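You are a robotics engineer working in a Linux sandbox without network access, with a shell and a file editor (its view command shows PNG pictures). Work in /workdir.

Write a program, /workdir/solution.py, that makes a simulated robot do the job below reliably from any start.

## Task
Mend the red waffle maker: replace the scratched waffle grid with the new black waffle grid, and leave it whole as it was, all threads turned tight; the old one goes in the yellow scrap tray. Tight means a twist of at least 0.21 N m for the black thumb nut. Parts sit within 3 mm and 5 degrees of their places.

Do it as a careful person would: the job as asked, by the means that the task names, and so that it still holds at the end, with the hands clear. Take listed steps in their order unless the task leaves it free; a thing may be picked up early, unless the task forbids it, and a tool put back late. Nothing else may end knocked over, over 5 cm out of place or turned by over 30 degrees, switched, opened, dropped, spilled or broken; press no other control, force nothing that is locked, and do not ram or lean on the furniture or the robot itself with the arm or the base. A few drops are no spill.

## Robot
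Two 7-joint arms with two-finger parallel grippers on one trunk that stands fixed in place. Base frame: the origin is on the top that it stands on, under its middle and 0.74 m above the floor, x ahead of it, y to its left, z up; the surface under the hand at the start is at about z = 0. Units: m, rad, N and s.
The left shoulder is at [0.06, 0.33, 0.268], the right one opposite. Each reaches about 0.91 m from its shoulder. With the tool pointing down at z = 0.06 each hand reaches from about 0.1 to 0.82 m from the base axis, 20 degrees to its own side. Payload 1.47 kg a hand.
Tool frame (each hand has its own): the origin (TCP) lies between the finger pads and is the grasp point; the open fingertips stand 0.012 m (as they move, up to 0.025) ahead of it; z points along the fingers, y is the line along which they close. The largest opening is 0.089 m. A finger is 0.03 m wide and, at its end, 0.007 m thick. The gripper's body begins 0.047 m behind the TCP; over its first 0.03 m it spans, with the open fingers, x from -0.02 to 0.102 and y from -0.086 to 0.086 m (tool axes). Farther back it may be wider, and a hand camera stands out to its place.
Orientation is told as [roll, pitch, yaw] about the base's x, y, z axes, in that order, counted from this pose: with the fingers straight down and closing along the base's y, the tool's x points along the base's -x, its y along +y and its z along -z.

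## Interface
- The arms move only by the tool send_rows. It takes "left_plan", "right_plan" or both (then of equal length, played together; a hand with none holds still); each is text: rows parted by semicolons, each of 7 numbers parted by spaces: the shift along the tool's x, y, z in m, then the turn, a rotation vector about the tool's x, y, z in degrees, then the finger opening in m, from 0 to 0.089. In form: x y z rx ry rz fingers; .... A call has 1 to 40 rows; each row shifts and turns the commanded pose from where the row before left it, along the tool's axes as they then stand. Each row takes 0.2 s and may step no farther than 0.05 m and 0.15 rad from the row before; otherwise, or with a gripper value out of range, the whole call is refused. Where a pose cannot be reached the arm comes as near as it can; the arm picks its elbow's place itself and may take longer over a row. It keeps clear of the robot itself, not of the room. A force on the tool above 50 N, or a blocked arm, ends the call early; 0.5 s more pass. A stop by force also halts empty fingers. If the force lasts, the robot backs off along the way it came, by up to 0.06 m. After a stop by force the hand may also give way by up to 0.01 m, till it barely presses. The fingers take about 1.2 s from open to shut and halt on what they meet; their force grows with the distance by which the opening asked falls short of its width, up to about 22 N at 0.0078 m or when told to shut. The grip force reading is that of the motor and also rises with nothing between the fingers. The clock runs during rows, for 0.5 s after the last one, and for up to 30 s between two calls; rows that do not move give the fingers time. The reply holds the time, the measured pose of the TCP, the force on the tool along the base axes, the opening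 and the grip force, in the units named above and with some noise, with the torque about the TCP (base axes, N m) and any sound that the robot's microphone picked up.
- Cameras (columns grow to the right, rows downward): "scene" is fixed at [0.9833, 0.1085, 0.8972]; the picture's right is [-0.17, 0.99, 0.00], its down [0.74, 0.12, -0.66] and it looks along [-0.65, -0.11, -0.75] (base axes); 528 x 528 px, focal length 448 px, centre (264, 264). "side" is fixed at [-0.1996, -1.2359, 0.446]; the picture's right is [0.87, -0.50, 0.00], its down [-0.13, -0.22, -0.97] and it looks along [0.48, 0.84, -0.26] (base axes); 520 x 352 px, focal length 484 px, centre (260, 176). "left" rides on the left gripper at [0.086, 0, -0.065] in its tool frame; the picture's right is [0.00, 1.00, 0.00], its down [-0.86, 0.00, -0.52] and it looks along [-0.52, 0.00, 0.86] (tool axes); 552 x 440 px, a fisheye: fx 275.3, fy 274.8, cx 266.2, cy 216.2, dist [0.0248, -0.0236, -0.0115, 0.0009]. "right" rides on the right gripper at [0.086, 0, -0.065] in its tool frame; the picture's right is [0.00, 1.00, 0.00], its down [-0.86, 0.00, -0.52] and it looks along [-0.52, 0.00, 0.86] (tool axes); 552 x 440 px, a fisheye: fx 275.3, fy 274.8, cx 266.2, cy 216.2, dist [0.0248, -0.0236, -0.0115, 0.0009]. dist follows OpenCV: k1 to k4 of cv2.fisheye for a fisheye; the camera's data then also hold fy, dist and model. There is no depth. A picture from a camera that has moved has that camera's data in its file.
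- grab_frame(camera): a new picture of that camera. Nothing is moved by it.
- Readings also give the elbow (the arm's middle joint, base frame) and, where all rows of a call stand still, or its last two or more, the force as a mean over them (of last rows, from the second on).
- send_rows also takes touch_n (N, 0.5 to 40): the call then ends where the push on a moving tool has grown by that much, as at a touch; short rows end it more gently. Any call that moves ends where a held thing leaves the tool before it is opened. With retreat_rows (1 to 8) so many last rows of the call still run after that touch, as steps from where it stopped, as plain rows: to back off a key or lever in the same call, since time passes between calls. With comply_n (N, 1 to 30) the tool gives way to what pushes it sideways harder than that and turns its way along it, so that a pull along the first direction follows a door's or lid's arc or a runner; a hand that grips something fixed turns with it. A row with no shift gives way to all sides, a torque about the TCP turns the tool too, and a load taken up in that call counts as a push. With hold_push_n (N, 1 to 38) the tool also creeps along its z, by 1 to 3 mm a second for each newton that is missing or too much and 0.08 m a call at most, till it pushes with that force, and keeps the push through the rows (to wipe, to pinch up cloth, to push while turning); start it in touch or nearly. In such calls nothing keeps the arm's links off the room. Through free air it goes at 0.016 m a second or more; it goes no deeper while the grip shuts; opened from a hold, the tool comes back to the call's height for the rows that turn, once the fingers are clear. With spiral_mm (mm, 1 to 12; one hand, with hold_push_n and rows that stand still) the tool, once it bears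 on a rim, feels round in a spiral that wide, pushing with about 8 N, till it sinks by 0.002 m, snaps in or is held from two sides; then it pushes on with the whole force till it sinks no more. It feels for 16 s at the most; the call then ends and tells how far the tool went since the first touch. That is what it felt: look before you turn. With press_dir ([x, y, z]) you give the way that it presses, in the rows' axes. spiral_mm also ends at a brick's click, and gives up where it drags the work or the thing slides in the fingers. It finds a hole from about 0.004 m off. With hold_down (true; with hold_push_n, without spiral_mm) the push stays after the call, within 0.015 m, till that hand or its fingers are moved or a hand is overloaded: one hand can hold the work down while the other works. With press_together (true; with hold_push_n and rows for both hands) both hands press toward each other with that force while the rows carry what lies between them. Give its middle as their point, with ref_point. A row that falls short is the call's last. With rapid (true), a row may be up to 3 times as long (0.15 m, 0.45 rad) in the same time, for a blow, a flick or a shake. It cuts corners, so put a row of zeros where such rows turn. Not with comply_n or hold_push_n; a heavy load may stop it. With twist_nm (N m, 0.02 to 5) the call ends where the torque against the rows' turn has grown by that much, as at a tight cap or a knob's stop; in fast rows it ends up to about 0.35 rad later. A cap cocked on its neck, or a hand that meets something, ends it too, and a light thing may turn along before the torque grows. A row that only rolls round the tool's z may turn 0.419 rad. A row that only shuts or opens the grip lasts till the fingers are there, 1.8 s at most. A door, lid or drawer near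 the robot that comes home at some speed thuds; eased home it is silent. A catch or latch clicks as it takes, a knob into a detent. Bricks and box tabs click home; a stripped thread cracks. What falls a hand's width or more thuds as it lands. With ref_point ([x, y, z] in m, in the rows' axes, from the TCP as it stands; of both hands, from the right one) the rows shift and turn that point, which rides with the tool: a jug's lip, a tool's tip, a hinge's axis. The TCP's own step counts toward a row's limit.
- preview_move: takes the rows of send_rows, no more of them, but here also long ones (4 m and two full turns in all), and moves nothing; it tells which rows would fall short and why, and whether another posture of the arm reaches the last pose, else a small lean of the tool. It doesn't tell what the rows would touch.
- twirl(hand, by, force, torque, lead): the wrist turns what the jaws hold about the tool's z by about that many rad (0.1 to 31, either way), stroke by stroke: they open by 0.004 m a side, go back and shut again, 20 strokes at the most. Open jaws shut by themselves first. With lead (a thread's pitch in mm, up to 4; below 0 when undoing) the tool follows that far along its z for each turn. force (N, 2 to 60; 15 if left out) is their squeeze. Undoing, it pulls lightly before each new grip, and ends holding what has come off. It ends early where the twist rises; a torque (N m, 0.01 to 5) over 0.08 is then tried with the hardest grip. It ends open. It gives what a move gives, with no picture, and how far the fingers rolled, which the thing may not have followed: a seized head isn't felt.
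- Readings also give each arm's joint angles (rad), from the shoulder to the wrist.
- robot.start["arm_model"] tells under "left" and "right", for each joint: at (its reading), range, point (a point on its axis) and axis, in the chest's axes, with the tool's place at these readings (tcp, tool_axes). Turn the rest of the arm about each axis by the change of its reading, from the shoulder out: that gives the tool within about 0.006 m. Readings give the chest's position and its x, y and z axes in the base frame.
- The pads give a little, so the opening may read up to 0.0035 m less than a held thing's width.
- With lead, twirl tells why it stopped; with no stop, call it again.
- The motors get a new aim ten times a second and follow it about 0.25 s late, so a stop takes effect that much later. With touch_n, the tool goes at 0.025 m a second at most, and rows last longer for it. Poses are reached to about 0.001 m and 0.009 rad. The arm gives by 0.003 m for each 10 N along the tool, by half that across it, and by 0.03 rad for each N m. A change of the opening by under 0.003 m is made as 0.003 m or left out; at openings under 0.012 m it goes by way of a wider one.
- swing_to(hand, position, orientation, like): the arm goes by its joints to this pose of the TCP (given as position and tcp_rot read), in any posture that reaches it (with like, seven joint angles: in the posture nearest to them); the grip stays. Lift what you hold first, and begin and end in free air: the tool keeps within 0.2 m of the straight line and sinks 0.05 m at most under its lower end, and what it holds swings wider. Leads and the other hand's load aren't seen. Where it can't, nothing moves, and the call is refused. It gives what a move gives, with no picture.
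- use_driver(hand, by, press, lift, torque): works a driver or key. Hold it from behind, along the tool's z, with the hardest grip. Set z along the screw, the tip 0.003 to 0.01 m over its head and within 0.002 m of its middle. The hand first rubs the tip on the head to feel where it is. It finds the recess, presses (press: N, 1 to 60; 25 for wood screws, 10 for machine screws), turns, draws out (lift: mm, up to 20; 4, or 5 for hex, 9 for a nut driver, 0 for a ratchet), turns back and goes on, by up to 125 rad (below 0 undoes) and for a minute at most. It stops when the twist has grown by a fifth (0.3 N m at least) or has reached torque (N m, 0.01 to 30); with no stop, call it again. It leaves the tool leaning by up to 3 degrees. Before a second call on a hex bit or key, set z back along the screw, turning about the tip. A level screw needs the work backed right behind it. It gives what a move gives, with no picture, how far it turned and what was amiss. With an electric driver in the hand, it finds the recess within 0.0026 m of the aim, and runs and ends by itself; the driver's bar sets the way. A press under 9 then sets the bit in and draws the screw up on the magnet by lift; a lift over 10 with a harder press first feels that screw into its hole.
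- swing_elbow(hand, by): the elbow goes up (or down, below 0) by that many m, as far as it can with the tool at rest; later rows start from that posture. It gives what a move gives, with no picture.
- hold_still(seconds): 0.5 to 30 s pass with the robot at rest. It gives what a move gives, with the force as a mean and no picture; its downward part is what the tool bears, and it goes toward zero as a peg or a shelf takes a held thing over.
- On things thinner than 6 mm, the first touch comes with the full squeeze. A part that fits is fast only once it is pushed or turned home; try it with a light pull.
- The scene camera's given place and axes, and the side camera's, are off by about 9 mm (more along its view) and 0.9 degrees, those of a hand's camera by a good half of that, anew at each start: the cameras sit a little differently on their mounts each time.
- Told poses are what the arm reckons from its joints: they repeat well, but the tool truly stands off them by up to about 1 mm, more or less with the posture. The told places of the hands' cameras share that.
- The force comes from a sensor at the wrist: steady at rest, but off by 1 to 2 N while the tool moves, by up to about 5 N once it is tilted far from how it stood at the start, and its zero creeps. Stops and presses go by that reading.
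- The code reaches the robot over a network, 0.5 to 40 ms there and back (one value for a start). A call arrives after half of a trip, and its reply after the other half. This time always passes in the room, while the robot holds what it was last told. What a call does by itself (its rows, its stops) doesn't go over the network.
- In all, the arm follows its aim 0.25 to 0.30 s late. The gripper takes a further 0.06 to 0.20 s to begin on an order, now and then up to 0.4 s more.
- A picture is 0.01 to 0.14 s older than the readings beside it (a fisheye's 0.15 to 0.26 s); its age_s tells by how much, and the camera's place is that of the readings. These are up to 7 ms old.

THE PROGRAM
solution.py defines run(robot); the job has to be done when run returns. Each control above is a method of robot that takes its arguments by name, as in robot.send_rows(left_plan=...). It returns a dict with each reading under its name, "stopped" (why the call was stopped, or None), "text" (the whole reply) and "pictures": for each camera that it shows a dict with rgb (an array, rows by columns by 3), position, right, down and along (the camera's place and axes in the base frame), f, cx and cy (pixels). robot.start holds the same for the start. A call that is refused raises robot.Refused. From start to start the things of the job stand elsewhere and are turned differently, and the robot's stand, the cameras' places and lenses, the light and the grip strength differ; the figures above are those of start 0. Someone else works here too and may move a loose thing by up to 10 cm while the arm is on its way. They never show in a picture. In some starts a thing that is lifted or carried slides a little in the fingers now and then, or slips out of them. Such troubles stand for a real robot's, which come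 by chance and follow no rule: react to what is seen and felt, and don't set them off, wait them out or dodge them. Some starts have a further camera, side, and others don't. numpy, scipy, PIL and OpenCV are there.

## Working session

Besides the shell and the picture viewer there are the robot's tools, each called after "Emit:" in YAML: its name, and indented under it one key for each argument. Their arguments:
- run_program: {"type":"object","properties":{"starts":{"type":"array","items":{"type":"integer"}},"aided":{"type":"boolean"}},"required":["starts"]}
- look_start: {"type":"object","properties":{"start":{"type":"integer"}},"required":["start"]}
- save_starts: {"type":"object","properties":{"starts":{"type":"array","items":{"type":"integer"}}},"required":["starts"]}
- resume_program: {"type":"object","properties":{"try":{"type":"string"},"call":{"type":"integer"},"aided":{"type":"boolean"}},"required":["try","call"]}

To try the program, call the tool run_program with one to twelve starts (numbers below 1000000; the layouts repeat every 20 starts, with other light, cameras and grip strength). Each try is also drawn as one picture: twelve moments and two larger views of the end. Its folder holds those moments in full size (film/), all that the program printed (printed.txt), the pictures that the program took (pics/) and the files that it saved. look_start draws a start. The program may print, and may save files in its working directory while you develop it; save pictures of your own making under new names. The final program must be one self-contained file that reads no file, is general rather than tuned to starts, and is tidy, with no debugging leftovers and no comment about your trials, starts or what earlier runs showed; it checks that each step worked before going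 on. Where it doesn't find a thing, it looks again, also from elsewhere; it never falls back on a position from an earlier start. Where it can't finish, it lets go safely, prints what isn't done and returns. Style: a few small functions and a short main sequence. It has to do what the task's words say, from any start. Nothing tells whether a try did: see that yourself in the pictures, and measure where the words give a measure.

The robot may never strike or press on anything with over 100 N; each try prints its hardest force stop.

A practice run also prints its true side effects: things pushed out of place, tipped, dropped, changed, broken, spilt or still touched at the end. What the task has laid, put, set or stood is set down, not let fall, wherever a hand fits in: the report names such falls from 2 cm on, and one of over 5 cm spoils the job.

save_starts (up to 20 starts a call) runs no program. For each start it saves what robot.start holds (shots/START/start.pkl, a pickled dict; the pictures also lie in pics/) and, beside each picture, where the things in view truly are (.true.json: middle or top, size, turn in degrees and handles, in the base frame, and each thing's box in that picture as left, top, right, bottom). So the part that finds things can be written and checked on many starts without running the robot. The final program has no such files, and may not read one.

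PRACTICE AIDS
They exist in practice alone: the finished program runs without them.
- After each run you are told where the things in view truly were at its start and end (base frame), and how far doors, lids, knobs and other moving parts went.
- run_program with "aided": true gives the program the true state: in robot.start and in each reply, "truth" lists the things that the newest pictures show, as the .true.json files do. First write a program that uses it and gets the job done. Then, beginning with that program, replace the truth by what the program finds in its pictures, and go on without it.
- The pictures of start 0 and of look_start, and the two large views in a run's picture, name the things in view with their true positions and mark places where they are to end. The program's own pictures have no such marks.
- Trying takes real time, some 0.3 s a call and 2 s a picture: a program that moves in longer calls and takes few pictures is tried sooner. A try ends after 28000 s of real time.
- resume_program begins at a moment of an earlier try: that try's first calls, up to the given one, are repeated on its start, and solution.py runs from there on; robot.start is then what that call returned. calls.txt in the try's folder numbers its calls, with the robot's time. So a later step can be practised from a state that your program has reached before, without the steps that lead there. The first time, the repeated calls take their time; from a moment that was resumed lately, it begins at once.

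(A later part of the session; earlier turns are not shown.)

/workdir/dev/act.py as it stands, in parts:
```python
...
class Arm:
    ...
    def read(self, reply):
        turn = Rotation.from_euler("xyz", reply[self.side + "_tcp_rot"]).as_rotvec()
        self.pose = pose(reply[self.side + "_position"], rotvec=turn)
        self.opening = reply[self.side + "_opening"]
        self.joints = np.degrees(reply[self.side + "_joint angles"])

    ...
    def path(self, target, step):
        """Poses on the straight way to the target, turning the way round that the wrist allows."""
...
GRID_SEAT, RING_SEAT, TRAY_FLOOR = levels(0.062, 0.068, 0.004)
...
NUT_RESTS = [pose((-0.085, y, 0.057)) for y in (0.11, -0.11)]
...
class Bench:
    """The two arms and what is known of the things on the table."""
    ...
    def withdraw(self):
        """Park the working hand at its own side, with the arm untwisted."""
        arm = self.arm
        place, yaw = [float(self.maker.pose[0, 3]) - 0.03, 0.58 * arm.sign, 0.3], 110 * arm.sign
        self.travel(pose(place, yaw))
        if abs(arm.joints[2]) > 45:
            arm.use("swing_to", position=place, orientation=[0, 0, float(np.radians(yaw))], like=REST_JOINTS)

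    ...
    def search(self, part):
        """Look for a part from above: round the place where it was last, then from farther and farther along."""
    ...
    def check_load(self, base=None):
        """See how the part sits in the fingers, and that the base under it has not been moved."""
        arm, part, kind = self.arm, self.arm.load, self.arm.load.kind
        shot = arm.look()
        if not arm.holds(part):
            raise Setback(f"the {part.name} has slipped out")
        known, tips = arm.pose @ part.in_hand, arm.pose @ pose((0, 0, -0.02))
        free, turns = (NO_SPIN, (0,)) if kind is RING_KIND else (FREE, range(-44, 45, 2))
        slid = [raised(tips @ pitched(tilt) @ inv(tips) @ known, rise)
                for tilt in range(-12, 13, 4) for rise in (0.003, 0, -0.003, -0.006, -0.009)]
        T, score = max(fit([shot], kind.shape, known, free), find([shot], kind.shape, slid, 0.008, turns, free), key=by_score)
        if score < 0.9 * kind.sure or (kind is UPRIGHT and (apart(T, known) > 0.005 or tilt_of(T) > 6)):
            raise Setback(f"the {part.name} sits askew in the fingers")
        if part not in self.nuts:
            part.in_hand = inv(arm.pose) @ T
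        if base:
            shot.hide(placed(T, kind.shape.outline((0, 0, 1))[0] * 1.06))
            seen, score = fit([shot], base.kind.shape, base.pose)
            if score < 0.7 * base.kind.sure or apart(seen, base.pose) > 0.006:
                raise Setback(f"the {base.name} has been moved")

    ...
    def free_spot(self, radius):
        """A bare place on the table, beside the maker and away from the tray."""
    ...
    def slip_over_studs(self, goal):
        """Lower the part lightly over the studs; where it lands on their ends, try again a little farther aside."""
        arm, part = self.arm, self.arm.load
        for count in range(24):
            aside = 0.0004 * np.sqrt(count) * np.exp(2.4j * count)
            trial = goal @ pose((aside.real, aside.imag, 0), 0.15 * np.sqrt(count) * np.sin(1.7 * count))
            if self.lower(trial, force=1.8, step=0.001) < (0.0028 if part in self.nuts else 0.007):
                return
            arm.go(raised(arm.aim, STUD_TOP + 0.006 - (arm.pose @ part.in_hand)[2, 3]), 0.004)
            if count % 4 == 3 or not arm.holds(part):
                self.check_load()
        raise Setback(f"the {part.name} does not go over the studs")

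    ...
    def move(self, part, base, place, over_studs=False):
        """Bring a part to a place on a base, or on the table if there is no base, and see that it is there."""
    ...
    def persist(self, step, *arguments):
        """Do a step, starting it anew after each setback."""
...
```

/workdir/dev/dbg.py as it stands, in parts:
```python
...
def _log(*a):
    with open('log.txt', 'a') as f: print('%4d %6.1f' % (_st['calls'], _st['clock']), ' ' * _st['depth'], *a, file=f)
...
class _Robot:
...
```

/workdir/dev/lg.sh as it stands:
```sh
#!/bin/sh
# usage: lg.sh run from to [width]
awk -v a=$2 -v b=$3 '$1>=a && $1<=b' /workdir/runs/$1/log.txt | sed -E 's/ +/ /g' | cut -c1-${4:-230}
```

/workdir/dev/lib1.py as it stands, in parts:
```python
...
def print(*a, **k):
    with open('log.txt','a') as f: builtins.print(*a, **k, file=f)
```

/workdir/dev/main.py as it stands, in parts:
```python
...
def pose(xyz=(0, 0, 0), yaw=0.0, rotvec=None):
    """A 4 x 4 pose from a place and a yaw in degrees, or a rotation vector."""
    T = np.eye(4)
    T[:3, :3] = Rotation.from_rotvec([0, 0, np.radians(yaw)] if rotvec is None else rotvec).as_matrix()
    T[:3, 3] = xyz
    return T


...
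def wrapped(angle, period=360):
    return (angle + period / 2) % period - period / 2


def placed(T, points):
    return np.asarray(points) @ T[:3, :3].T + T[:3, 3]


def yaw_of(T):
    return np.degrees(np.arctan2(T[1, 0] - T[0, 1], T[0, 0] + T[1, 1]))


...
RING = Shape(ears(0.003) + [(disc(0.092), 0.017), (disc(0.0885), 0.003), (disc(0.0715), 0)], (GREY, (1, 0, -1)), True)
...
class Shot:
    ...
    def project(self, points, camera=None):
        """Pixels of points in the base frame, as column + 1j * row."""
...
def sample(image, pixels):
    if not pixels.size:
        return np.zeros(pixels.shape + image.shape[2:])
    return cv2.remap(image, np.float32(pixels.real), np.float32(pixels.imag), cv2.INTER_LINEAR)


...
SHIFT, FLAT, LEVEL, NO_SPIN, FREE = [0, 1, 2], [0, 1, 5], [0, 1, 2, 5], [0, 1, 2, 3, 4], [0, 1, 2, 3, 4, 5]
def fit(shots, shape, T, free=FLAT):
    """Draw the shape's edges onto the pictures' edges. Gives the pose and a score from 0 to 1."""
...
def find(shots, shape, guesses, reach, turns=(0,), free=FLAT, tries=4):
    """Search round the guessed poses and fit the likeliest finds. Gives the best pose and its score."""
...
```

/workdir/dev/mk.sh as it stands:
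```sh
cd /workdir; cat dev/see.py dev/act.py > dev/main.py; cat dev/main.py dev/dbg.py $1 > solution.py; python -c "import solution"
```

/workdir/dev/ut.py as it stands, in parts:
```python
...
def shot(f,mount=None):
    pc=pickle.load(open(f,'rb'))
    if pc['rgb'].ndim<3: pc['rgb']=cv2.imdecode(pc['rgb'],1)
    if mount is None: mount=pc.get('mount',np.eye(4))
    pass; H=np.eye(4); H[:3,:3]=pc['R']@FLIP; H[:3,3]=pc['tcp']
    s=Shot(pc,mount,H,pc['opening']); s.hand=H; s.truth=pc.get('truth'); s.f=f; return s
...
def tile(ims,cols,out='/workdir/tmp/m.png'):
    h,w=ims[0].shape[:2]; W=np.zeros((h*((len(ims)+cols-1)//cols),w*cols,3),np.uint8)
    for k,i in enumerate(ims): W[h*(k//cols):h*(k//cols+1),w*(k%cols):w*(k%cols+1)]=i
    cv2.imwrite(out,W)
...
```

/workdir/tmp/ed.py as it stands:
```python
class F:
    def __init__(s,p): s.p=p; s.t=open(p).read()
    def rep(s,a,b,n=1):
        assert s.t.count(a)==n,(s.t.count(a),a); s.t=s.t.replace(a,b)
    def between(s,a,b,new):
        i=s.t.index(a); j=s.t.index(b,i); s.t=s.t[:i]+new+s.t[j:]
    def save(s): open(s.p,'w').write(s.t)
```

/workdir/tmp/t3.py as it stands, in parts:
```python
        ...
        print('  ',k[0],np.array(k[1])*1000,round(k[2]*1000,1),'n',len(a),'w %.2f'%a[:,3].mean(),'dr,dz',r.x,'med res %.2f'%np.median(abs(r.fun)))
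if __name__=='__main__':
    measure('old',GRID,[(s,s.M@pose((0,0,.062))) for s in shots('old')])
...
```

View /workdir/tmp/m.png

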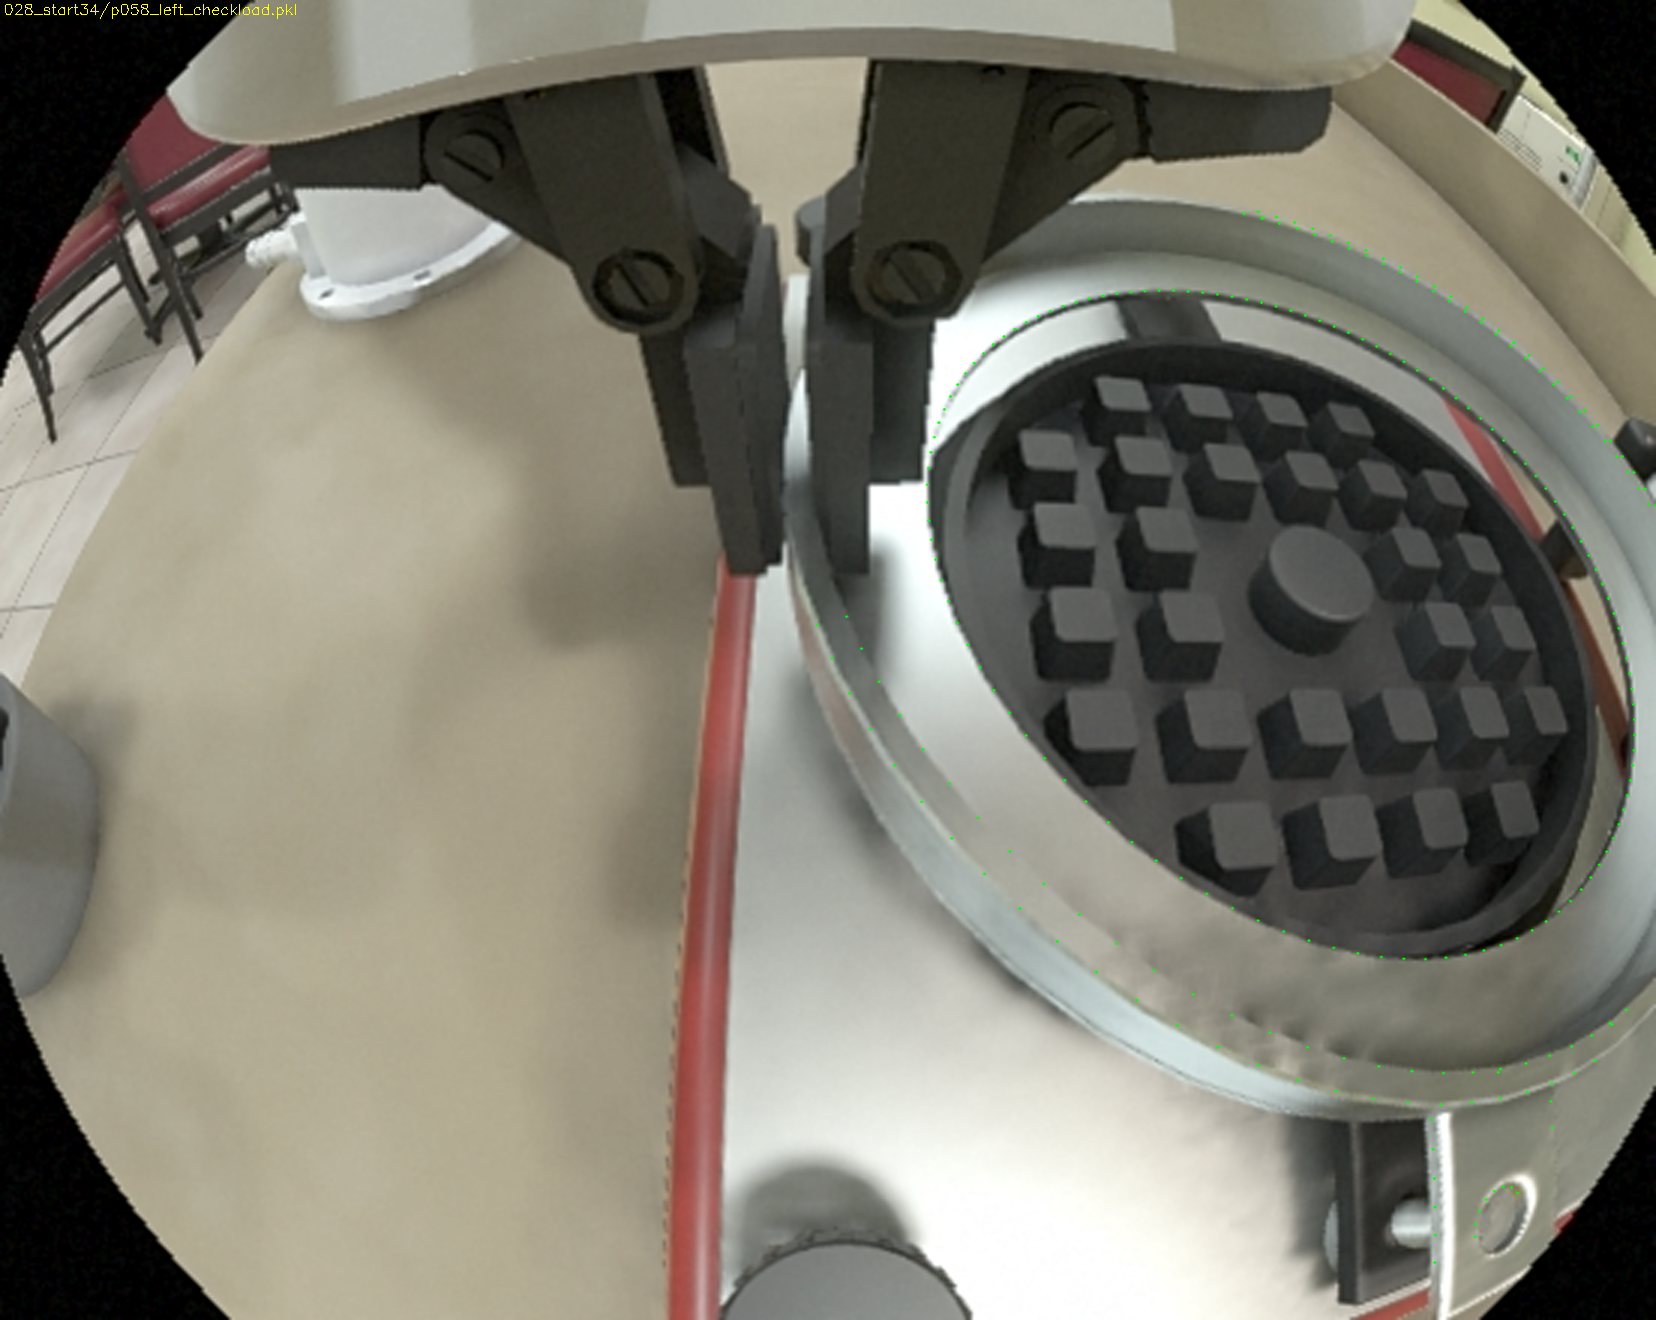

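```bash
cd /workdir && cat > tmp/a2.py <<'E'
import sys,re; sys.path.insert(0,'dev')
from ut import *
for d in sorted(glob.glob('runs/020_*')+glob.glob('runs/028_*')):
    L=open(d+'/log.txt').read().split('\n')
    segs=[];cur=None
    for l in L:
        if ' move (' in l or 'screw_on' in l or 'back_out' in l:
            cur=[] if 'move (drip ring waffle' in l else None
            if cur is not None: segs.append(cur)
        if cur is not None: cur.append(l)
    for seg in segs:
        out=[];base=None;tr=0
        for l in seg:
            if 'lower ->' in l: tr+=1
            m=re.search(r'find RING \((p\d+)\) \(<(\S+) (\S+) (\S+) y(\S+) t',l)
            if not m: continue
            f=glob.glob(d+'/'+m[1]+'*')[0]; s=shot(f); T0=pose([float(m[i]) for i in (2,3,4)],float(m[5]))
            if 'closelook' in f and not out:
                base=fit([s],RING,T0,FREE)[0]; gh=None
            elif 'checkload' in f:
                if gh is None:
                    g=[x for x in seg if "'touch_n': 3" in x][0]
                    mm=re.search(r'\[(\S+), (\S+), (\S+)\] \[\s*(\S+)\s+(\S+)\s+(\S+?)\s*\]',g); v=[float(x) for x in mm.groups()]
                    gh=pose(v[:3],rotvec=Rotation.from_euler('xyz',v[3:],degrees=True).as_rotvec())
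                    p0=placed(inv(base)@gh,(0,0,-.018)); a0=np.degrees(np.arctan2(p0[1],p0[0]))
                T=fit([s],RING,T0,NO_SPIN)[0]; p=placed(inv(T)@s.hand,(0,0,-.018)); a=np.degrees(np.arctan2(p[1],p[0]))
                piv=wrapped(a-a0); U=fit([s],RING,T,FREE)[0]; V=fit([s],RING,T@pose(yaw=piv),FREE)[0]
                out.append('%5.2f/%5.2f/%5.2f'%(piv,wrapped(yaw_of(U)-yaw_of(T)),wrapped(yaw_of(V)-yaw_of(T))))
        if out: print(d[5:],f.split('_')[-2][0],'a0 %4.0f'%a0,'n%2d'%tr,' '.join(out[:5]))
E
python tmp/a2.py
```

```text
020_start10 l a0  180 n 8  0.46/ 0.44/ 0.44  0.61/ 0.29/ 0.29  0.33/ 0.41/ 0.41
020_start11 l a0  180 n 1  0.39/ 0.06/ 0.06  0.34/ 0.16/ 0.16
020_start12 l a0 -180 n 1 -0.04/-0.41/-0.41 -0.06/-0.23/-0.23
020_start13 l a0  180 n 2  0.59/-0.00/-0.00  0.62/ 0.09/ 0.11
020_start15 l a0 -180 n 3  0.46/ 0.52/ 0.52  0.60/ 0.30/ 0.48
020_start16 l a0  180 n 2  0.16/-0.09/-0.09  0.21/ 0.19/ 0.18
020_start17 l a0  180 n 1  0.33/ 0.09/ 0.09  0.45/ 0.11/ 0.07
020_start18 l a0 -180 n 7  0.00/ 0.69/ 0.69  0.34/ 0.63/ 0.63  0.23/ 0.64/ 0.64
020_start4 l a0  180 n 1  0.22/ 0.03/ 0.02  0.10/-0.46/-0.46
020_start6 r a0  180 n 1  0.23/ 0.64/ 0.64  0.37/ 0.53/ 0.53
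020_start8 r a0 -135 n 1  0.33/-0.29/-0.29  0.26/-0.13/-0.13
020_start9 l a0  180 n 1  0.23/-0.14/-0.14  0.32/-0.05/-0.05
028_start20 l a0  180 n 1  0.07/ 0.05/ 0.05  0.05/-0.18/-0.18
028_start21 l a0  180 n24  0.50/ 0.41/ 0.41  0.45/ 0.35/ 0.36  0.34/ 0.65/ 0.65  0.22/ 0.58/ 0.58  0.26/ 0.69/ 0.66
028_start21 l a0 -180 n23  0.50/ 0.34/ 0.34  0.23/ 0.92/ 0.90 -1.86/ 1.11/-1.47  0.14/ 0.80/ 0.80  0.14/ 0.73/ 0.73
028_start21 l a0 -180 n15  0.19/ 0.36/ 0.36  0.51/ 0.55/ 0.55  0.49/ 0.62/ 2.00  0.29/-0.94/-0.92  0.50/ 1.87/ 1.88
028_start22 l a0 -180 n 1 -0.13/-0.00/-0.00 -0.02/-0.03/-0.05
028_start23 l a0  180 n 1  0.40/ 0.00/ 0.00  0.30/ 0.06/ 0.06
028_start25 l a0 -179 n 1 -0.24/ 0.04/ 0.04 -0.06/ 0.05/ 0.05
028_start27 l a0 -180 n 0 -0.08/ 0.23/ 0.23
028_start27 l a0 -180 n 0 -0.15/ 0.10/ 0.10
028_start27 l a0 -180 n 4  0.38/ 0.32/ 0.32  0.56/ 0.59/ 0.59
028_start34 l a0  180 n24  0.67/ 0.76/ 0.76  0.61/ 0.80/ 0.78  0.58/-0.49/ 0.72  0.55/ 0.82/ 0.82  0.82/-0.30/ 0.73
028_start34 l a0  180 n 2  0.48/ 0.18/ 0.18  0.13/ 0.12/ 0.12
028_start39 l a0 -180 n 4  0.44/ 0.10/ 0.10  0.53/ 0.43/ 0.43
028_start44 l a0  180 n 3  0.15/ 0.16/ 0.16  0.32/ 0.01/ 0.01
028_start46 r a0 -180 n 0 -0.02/ 0.44/ 0.44
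028_start46 r a0 -180 n 1 -0.57/-0.01/ 0.01 -0.51/ 0.24/ 0.25
028_start48 r a0 -135 n 7  0.34/ 0.33/ 0.33 -1.12/ 1.75/ 1.84  0.01/ 0.24/ 0.24
028_start49 l a0  180 n 4  0.40/ 0.36/ 0.36  0.54/ 0.20/ 0.20
```

```bash
cd /workdir && cat > tmp/a3.py <<'E'
import sys,re; sys.path.insert(0,'dev')
from ut import *
def cases(pat=('runs/020_*','runs/028_*')):
  for d in sorted(sum((glob.glob(p) for p in pat),[])):
    L=open(d+'/log.txt').read().split('\n')
    segs=[];cur=None
    for l in L:
        if ' move (' in l or 'screw_on' in l or 'back_out' in l:
            cur=[] if 'move (drip ring waffle' in l else None
            if cur is not None: segs.append(cur)
        if cur is not None: cur.append(l)
    for seg in segs:
        out=[];tr=0
        for l in seg:
            if 'lower ->' in l: tr+=1
            m=re.search(r'find RING \((p\d+)\) \(<(\S+) (\S+) (\S+) y(\S+) t',l)
            if not m: continue
            f=glob.glob(d+'/'+m[1]+'*')[0]
            if 'checkload' in f: out.append((f,pose([float(m[i]) for i in (2,3,4)],float(m[5]))))
        if out: yield d,tr,out
def ear(s,T,n=150):
    side=np.sign(placed(inv(T),s.camera[:3,3])[1])
    g=np.linspace(-.02,.02,n); x,y=np.meshgrid(g,-g+side*.108)
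    px=s.project(placed(T,np.dstack([x,y,0*x+.003])))
    im=cv2.remap(s.picture['rgb'][...,::-1].copy(),np.float32(px.real),np.float32(px.imag),cv2.INTER_CUBIC)
    m=sample(s.clear,px)==0; im[m]=im[m]*[1,.8,.8]
    for p in RING.points:
        if p[2]<.004 and abs(p[1])>.093: cv2.circle(im,(int((p[0]+.02)/.04*(n-1)*16),int((side*.108+.02-p[1])/.04*(n-1)*16)),8,(0,0,255),-1,cv2.LINE_AA,4)
    return im
if __name__=='__main__':
    ims=[]
    for d,tr,out in cases():
        if len(out)<2: continue
        for f,T0 in out[:2]:
            s=shot(f); T=fit([s],RING,T0,NO_SPIN)[0]; U=fit([s],RING,T,FREE)[0]
            im=ear(s,U); cv2.putText(im,'%s n%d %.2f'%(d[14:],tr,wrapped(yaw_of(U)-yaw_of(T))),(2,145),0,.45,(0,255,255),1); ims.append(im)
    tile(ims,10)
E
python tmp/a3.py
```

```text
(no output)
```

View /workdir/tmp/m.png

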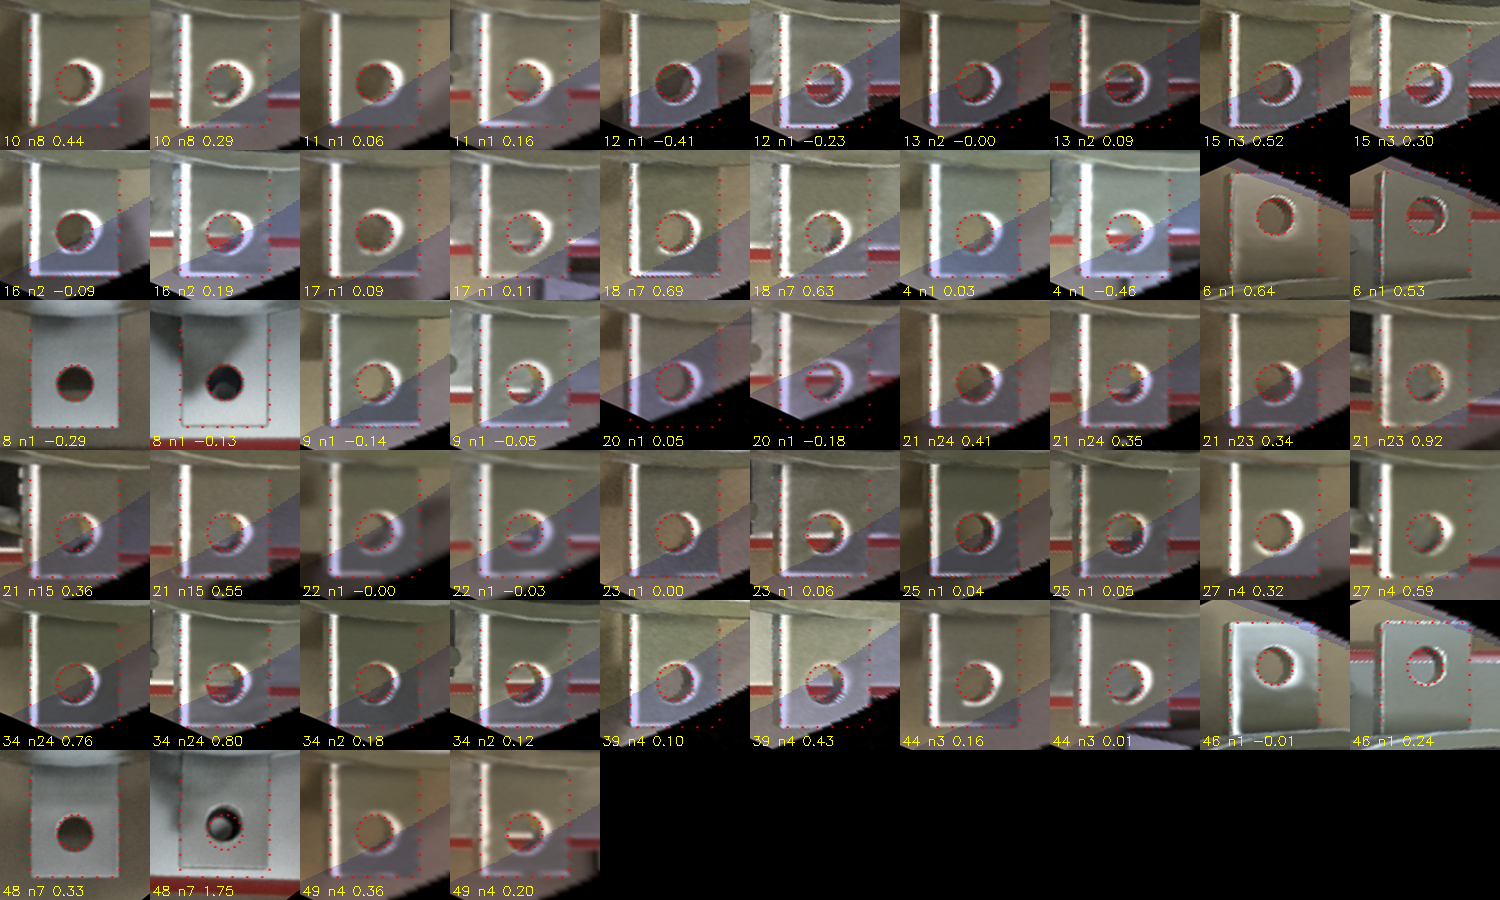

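```bash
cd /workdir && cat > tmp/a4.py <<'E'
import numpy as np, itertools
rng=np.random.default_rng(0); N=20000
def old(n): 
    k=np.arange(n); a=.4*np.sqrt(k)*np.exp(2.4j*k); return np.c_[a.real,a.imag,.15*np.sqrt(k)*np.sin(1.7*k)*1.92]
def ball(n,r,w=1.0):
    k=np.arange(n); z=np.cos(k*2.0) if 0 else 2*((k*0.7548777)%1)-1; a=np.sqrt(1-z*z)*np.exp(2j*np.pi*k*0.5698403)
    return r*np.cbrt(k)[:,None]*np.c_[a.real,a.imag,z*w]
def cubic(n,d,w=1.0):
    P=sorted(itertools.product(range(-3,4),repeat=3),key=lambda p:p[0]**2+p[1]**2*1.01+(p[2]/w)**2); return np.array(P[:n])*d
def sim(P,sp,sy,c=.8):
    e=rng.standard_t(6,(N,3))*[sp,sp,sy*1.92]; n=np.full(N,99)
    for k,p in enumerate(P):
        if k%4==0: m=rng.normal(0,1,(N,3))*[.2,.3,.15*1.92]
        ex=rng.normal(0,1,(N,3))*[.3,.3,.2*1.92]; ex[:,1]+=ex[:,2]*.82
        d=e+p+ex+m; ok=np.hypot(abs(d[:,0])+abs(d[:,2]),d[:,1])<c
        n[(n==99)&ok]=k+1
    return '%5.1f%% m%4.1f 1st %2.0f%%'%(100*(n==99).mean(),np.minimum(n,len(P)).mean(),100*(n==1).mean())
for c in (1.0,1.3):
  for name,P in [('old',old(24)),('none',0*old(24))]+[('ball %.1f %.1f'%(r,w),ball(24,r,w)) for r in (.3,.45,.6) for w in (1,1.4)]+[('cubic %.1f %.1f'%(d,w),cubic(24,d,w)) for d in (.6,.8,1.0) for w in (1.1,1.5)]:
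    print(c,'%-14s'%name,' | '.join(sim(P,sp,sy,c) for sp,sy in ((.3,.15),(.3,.35),(.6,.35))))
E
python tmp/a4.py
```

```text
1.0 old              5.0% m 3.7 1st 49% |  16.6% m 6.9 1st 35% |  21.3% m 9.5 1st 21%
1.0 none             1.8% m 3.0 1st 48% |  10.8% m 6.0 1st 36% |  27.1% m10.4 1st 22%
1.0 ball 0.3 1.0     1.0% m 3.0 1st 48% |   7.6% m 5.6 1st 35% |  18.8% m 9.3 1st 21%
1.0 ball 0.3 1.4     1.0% m 3.0 1st 48% |   6.0% m 5.3 1st 36% |  17.7% m 9.2 1st 21%
1.0 ball 0.5 1.0     1.1% m 3.2 1st 48% |   7.1% m 5.6 1st 36% |  16.2% m 8.9 1st 22%
1.0 ball 0.5 1.4     1.4% m 3.3 1st 48% |   5.4% m 5.3 1st 36% |  15.3% m 8.7 1st 22%
1.0 ball 0.6 1.0     3.8% m 3.8 1st 49% |   9.9% m 6.2 1st 35% |  16.9% m 9.0 1st 22%
1.0 ball 0.6 1.4     7.3% m 4.6 1st 48% |  11.1% m 6.3 1st 36% |  19.3% m 9.5 1st 22%
1.0 cubic 0.6 1.1    0.9% m 3.1 1st 49% |   7.0% m 5.3 1st 35% |  17.5% m 8.8 1st 22%
1.0 cubic 0.6 1.5    0.9% m 3.1 1st 48% |   5.7% m 5.2 1st 35% |  16.7% m 8.9 1st 22%
1.0 cubic 0.8 1.1    1.3% m 3.4 1st 48% |   6.9% m 5.4 1st 36% |  16.1% m 8.8 1st 21%
1.0 cubic 0.8 1.5    1.5% m 3.5 1st 48% |   4.8% m 5.2 1st 36% |  14.3% m 8.6 1st 22%
1.0 cubic 1.0 1.1    4.8% m 4.4 1st 48% |   9.5% m 6.0 1st 35% |  16.9% m 9.1 1st 21%
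1.0 cubic 1.0 1.5    5.5% m 4.6 1st 48% |   8.2% m 6.0 1st 35% |  16.5% m 9.1 1st 21%
1.3 old              0.4% m 1.9 1st 70% |   5.7% m 3.8 1st 55% |   7.9% m 5.7 1st 38%
1.3 none             0.6% m 1.8 1st 71% |   5.4% m 3.7 1st 56% |  15.2% m 6.8 1st 38%
1.3 ball 0.3 1.0     0.3% m 1.8 1st 71% |   3.8% m 3.5 1st 55% |  10.7% m 6.3 1st 38%
1.3 ball 0.3 1.4     0.3% m 1.8 1st 70% |   3.0% m 3.4 1st 56% |   9.5% m 6.2 1st 37%
1.3 ball 0.5 1.0     0.2% m 1.8 1st 71% |   3.1% m 3.4 1st 55% |   7.6% m 5.7 1st 38%
1.3 ball 0.5 1.4     0.2% m 1.8 1st 70% |   2.1% m 3.2 1st 55% |   6.6% m 5.6 1st 38%
1.3 ball 0.6 1.0     0.2% m 1.9 1st 71% |   3.1% m 3.5 1st 55% |   6.1% m 5.5 1st 38%
1.3 ball 0.6 1.4     0.5% m 2.0 1st 70% |   2.0% m 3.2 1st 56% |   5.7% m 5.5 1st 38%
1.3 cubic 0.6 1.1    0.3% m 1.8 1st 71% |   3.1% m 3.1 1st 56% |   9.0% m 5.8 1st 38%
1.3 cubic 0.6 1.5    0.3% m 1.8 1st 70% |   2.5% m 3.1 1st 55% |   8.5% m 5.7 1st 38%
1.3 cubic 0.8 1.1    0.2% m 1.8 1st 71% |   2.8% m 3.1 1st 55% |   7.4% m 5.5 1st 37%
1.3 cubic 0.8 1.5    0.2% m 1.9 1st 70% |   1.7% m 3.0 1st 55% |   6.6% m 5.4 1st 37%
1.3 cubic 1.0 1.1    0.2% m 2.0 1st 70% |   2.6% m 3.1 1st 55% |   6.3% m 5.4 1st 38%
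1.3 cubic 1.0 1.5    0.2% m 2.0 1st 71% |   1.4% m 2.9 1st 56% |   5.4% m 5.3 1st 38%
```

```bash
cd /workdir && cat > tmp/a5.py <<'E'
import sys; sys.path.insert(0,'tmp')
from a3 import *
from multiprocessing import Pool
def one(c):
    d,tr,out=c; o=[]
    for f,T0 in out[:8]:
        s=shot(f); T=fit([s],RING,T0,NO_SPIN)[0]; T=fit([s],RING,T,NO_SPIN)[0]
        r=[fit([s],RING,T@pose(yaw=a),FREE) for a in (-2,-1,0,1,2)]; U=max(r,key=by_score)[0]
        V=find([s],RING,[T],.004,np.arange(-3,3.1,.25),FREE)[0]
        o.append('%5.2f/%5.2f'%(wrapped(yaw_of(inv(s.hand)@U),45),wrapped(yaw_of(inv(s.hand)@V),45)))
    return '%-12s n%2d '%(d[5:],tr)+' '.join(o)
if __name__=='__main__':
    print('\n'.join(Pool(4).map(one,list(cases()))))
E
python tmp/a5.py
```

```text
020_start10  n 8  0.47/ 0.47  0.29/ 0.29  0.42/ 0.42
020_start11  n 1 -0.08/-0.08  0.06/ 0.06
020_start12  n 1 -0.29/-0.29 -0.16/-0.15
020_start13  n 2 -0.15/-0.15  0.02/ 0.00
020_start15  n 3  0.12/ 0.12 -0.01/-0.01
020_start16  n 2  0.17/ 0.17  0.40/ 0.40
020_start17  n 1 -0.02/-0.02 -0.03/-0.00
020_start18  n 7  0.51/ 0.51  0.43/ 0.43  0.46/ 0.46
020_start4   n 1  0.10/ 0.10 -0.34/-0.34
020_start6   n 1  0.41/ 0.41  0.33/ 0.31
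020_start8   n 1 -0.09/-0.09 -0.00/ 0.01
020_start9   n 1 -0.25/-0.25 -0.26/-0.25
028_start20  n 1  1.70/ 0.27  1.59/ 0.07
028_start21  n24  0.53/ 0.53  1.91/ 0.48  0.85/ 0.85  0.92/ 2.29  1.04/ 1.01  2.30/ 1.04  0.88/ 0.88  0.93/ 0.93
028_start21  n23  0.33/ 0.33  0.89/ 0.89  2.84/ 1.06  0.93/ 0.93  0.91/ 0.90  1.00/ 1.00  1.07/ 1.07
028_start21  n15  1.77/ 0.45  2.13/ 0.67  0.72/ 2.10  1.95/-0.80  2.01/ 2.01
028_start22  n 1 -0.01/-0.01 -0.05/-0.06
028_start23  n 1  0.00/ 0.00  0.08/ 0.08
028_start25  n 1 -0.03/-0.03  0.02/ 0.02
028_start27  n 0  0.20/ 0.20
028_start27  n 0  0.22/ 0.22
028_start27  n 4  0.13/ 0.13  1.97/ 0.41
028_start34  n24  0.86/ 0.86  2.21/ 0.83  2.03/ 0.81  0.88/ 0.88  0.90/ 0.86  2.16/ 0.83  0.99/ 0.99  0.90/ 0.90
028_start34  n 2  0.47/ 0.47  0.40/ 0.40
028_start39  n 4 -0.20/-0.20  0.06/ 0.06
028_start44  n 3  0.29/ 0.29  0.14/ 0.13
028_start46  n 0  0.06/ 0.06
028_start46  n 1 -0.10/-0.12  0.16/ 0.16
028_start48  n 7  0.44/ 0.43  1.11/ 0.51  0.34/ 0.34
028_start49  n 4  0.44/ 0.45  0.23/ 0.23
```

```bash
cd /workdir && for a in "25 256 282" "39 258 282" "20 259 296" "48 280 300"; do set -- $a; echo "== $1"; sh dev/lg.sh 028_start$1 $2 $3 400 | grep -E "send_rows|find (GRID|RING)|SETB" | sed -E 's/q \[[^]]*\]//; s/\. send_rows//; s/\(.... ?.?hand\).*//' | awk '/find|SETB|touch/ || $0 ~ /, 0\.0[0-9]*\] \[/' | cut -c1-150; done
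```

```text
== 25
 259 738.2  left [0.3338, 0.2298, 0.0952] [ 0.1 0.3 159.1] F [-0.2, 0.1, -0.3] op 0.0268  
 260 739.0  left [0.3339, 0.2299, 0.0952] [ 0.1 0.4 159.1] F [-0.3, -0.1, -0.2] op 0.0268  
 261 739.0 find GRID (p048) (<0.3345 0.2291 0.0002 y-20.8 t0.2> 0.8000) 0.2s
 262 740.2  left [0.3341, 0.2289, 0.0698] [ -0.1 -0.1 159.2] F [-0.5, -0.2, 0.0] op 0.0268  
 263 743.1  left [0.3342, 0.2293, 0.0344] [ -0.1 -0.1 159.1] F [-0.5, 0.0, -0.1] op 0.0268  {'touch_n': 3} 
 264 745.1  left [0.3341, 0.2293, 0.0343] [ -0.1 -0.1 159.1] F [-0.6, 0.1, -0.1] op 0.0  
 264 745.1 SETBACK the fingers missed the new grid
 265 746.8  left [0.3341, 0.2293, 0.0342] [ -0.1 -0.1 159.1] F [-0.2, 0.1, 0.0] op 0.0268  
 266 748.6  left [0.3342, 0.2291, 0.0948] [ -0.1 0. 159.1] F [-0.4, -0.4, 0.0] op 0.0268  
 281 768.7 find GRID (p050) (<0.2487 0.2596 -0.0006 y-22.9 t0.2> 0.7895) 2.4s
== 39
 260 740.4  left [0.3483, 0.3343, 0.0943] [ 0.2 0. 95.8] F [-1.8, 0.4, 0.7] op 0.0265  
 261 741.2  left [0.3483, 0.3342, 0.0944] [ 0.2 0.1 95.8] F [-1.6, 0.4, 0.4] op 0.0265  
 262 741.2 find GRID (p048) (<0.3486 0.3339 -0.0000 y5.9 t0.3> 0.7947) 0.1s
 263 742.3  left [0.3487, 0.3341, 0.0695] [ 0.2 0. 95.8] F [-1.6, 0.4, 0.3] op 0.0265  
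 264 745.6  left [0.3492, 0.3338, 0.0352] [ 0.2 0. 95.8] F [-1.9, 0.2, 1.0] op 0.0265  {'touch_n': 3} >> ["stopped in row 12 
 265 747.6  left [0.3492, 0.3338, 0.0352] [ 0.2 0. 95.8] F [-1.6, 0.2, 0.4] op 0.0  
 265 747.6 SETBACK the fingers missed the new grid
 266 749.3  left [0.3492, 0.3338, 0.0352] [ 0.2 0. 95.8] F [-1.6, 0.1, 0.4] op 0.0269  
 267 750.9  left [0.3487, 0.3339, 0.0951] [ 0.2 0. 95.8] F [-2.1, 0.2, 0.1] op 0.0269  
 280 767.8 find GRID (p050) (<0.2570 0.3242 -0.0007 y7.3 t0.5> 0.7552) 2.1s
== 20
 261 738.1  left [0.3814, 0.3808, 0.0932] [ 0.6 0. -170. ] F [-0.5, -0.2, -0.8] op 0.0268  
 262 738.8  left [0.3814, 0.3809, 0.0934] [ 0.5 0.1 -170. ] F [-0.5, -0.4, -0.8] op 0.0268  
 263 738.8 find GRID (p048) (<0.3806 0.3806 -0.0002 y-79.9 t0.4> 0.7900) 0.2s
 264 739.9  left [0.3803, 0.3812, 0.0693] [ 0.3 -0.2 -170. ] F [-0.5, 0.3, -0.8] op 0.0268  
 265 742.6  left [0.3813, 0.3808, 0.043] [ -0.2 0. -170.1] F [-0.3, -0.5, -0.3] op 0.0268  {'touch_n': 3} >> ["stopped in row 11 
 265 742.6 SETBACK the fingers do not get round the new grid
 277 761.9  left [0.3811, 0.3809, 0.0937] [ 0.4 0. 100.1] F [-0.3, -0.1, -0.6] op 0.0264  
 278 762.6  left [0.3811, 0.3809, 0.0939] [ 0.3 0. 100.1] F [-0.3, -0.1, -0.8] op 0.0264  
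 279 762.6 find GRID (p050) (<0.3709 0.3845 0.0042 y-79.1 t1.6> 0.0227) 0.2s
 279 762.6 SETBACK the new grid is no longer where it was
 292 779.6 find GRID (p052) (<0.3555 0.4626 -0.0007 y-79.3 t0.9> 0.7374) 2.5s
== 48
 282 762.5  right [0.3656, -0.0804, 0.091] [ 0.1 0. 135.2] F [0.4, -0.4, 0.0] op 0.0141  
 283 763.3  right [0.3654, -0.0806, 0.0908] [ 0.1 0. 135.2] F [0.2, -0.4, 0.0] op 0.0141  
 284 763.3 find RING (p053) (<0.4293 -0.0178 0.0003 y0.1 t0.3> 0.8570) 0.1s
 285 764.4  right [0.3657, -0.0818, 0.0647] [ 0.1 0. 134.7] F [0.0, -0.1, 0.3] op 0.0141  
 286 767.3  right [0.3659, -0.082, 0.0303] [ 0. 0. 134.7] F [0.0, -0.1, 0.3] op 0.0141  {'touch_n': 3} 
 287 769.1  right [0.3658, -0.0821, 0.0302] [ 0.1 0. 134.9] F [0.2, -0.2, 0.2] op 0.0  
 287 769.1 SETBACK the fingers missed the drip ring
 288 770.8  right [0.3658, -0.0821, 0.0302] [ 0.1 0. 134.9] F [-0.2, -0.1, 0.1] op 0.0141  
 289 772.6  right [0.3656, -0.082, 0.0897] [ 0. 0. 134.9] F [0.2, -0.1, 0.1] op 0.0141  
```

```bash
cd /workdir && cp dev/act.py dev/act_v3.py && cp dev/see.py dev/see_v3.py && python - <<'E'
import sys; sys.path.insert(0,'tmp')
from ed import F
f=F('dev/act.py')
f.rep("""            part.in_hand = inv(arm.pose) @ T
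""","""            part.in_hand = inv(arm.pose) @ fit([shot], kind.shape, T, FREE)[0]
""")
f.rep("""        for count in range(24):
            aside = 0.0004 * np.sqrt(count) * np.exp(2.4j * count)
            trial = goal @ pose((aside.real, aside.imag, 0), 0.15 * np.sqrt(count) * np.sin(1.7 * count))
""","""        for count in range(28):
            size, turn = 0.00052 * np.cbrt(count), 2 * (0.755 * count % 1) - 1
            aside = size * np.sqrt(1 - turn ** 2) * np.exp(3.58j * count)
            trial = goal @ pose((aside.real, aside.imag, 0), np.degrees(size * turn / 0.08))
""")
f.save()
E
cat > tmp/r.py <<'E'

def run(robot):
    b=Bench(_Robot(robot)); m=b.maker; t=_time.time()
    try:
        b.persist(b.survey)
        for nut,rest in zip(b.nuts,NUT_RESTS): b.persist(b.move,nut,m,rest)
        for k in range(6):
            b.persist(lambda: b.move(b.ring,None,b.free_spot(.125)@pose(yaw=[0,.7,-.7,1.4,-1.4,0][k])))
            b.persist(b.move,b.ring,m,RING_SEAT,True)
        b.withdraw()
    except Exception: _log('CRASH', _tb.format_exc()); print('CRASH', _tb.format_exc()[-300:])
    _log('END real %.0f s' % (_time.time() - t))
E
sh dev/mk.sh tmp/r.py
```

```text
(no output)
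```

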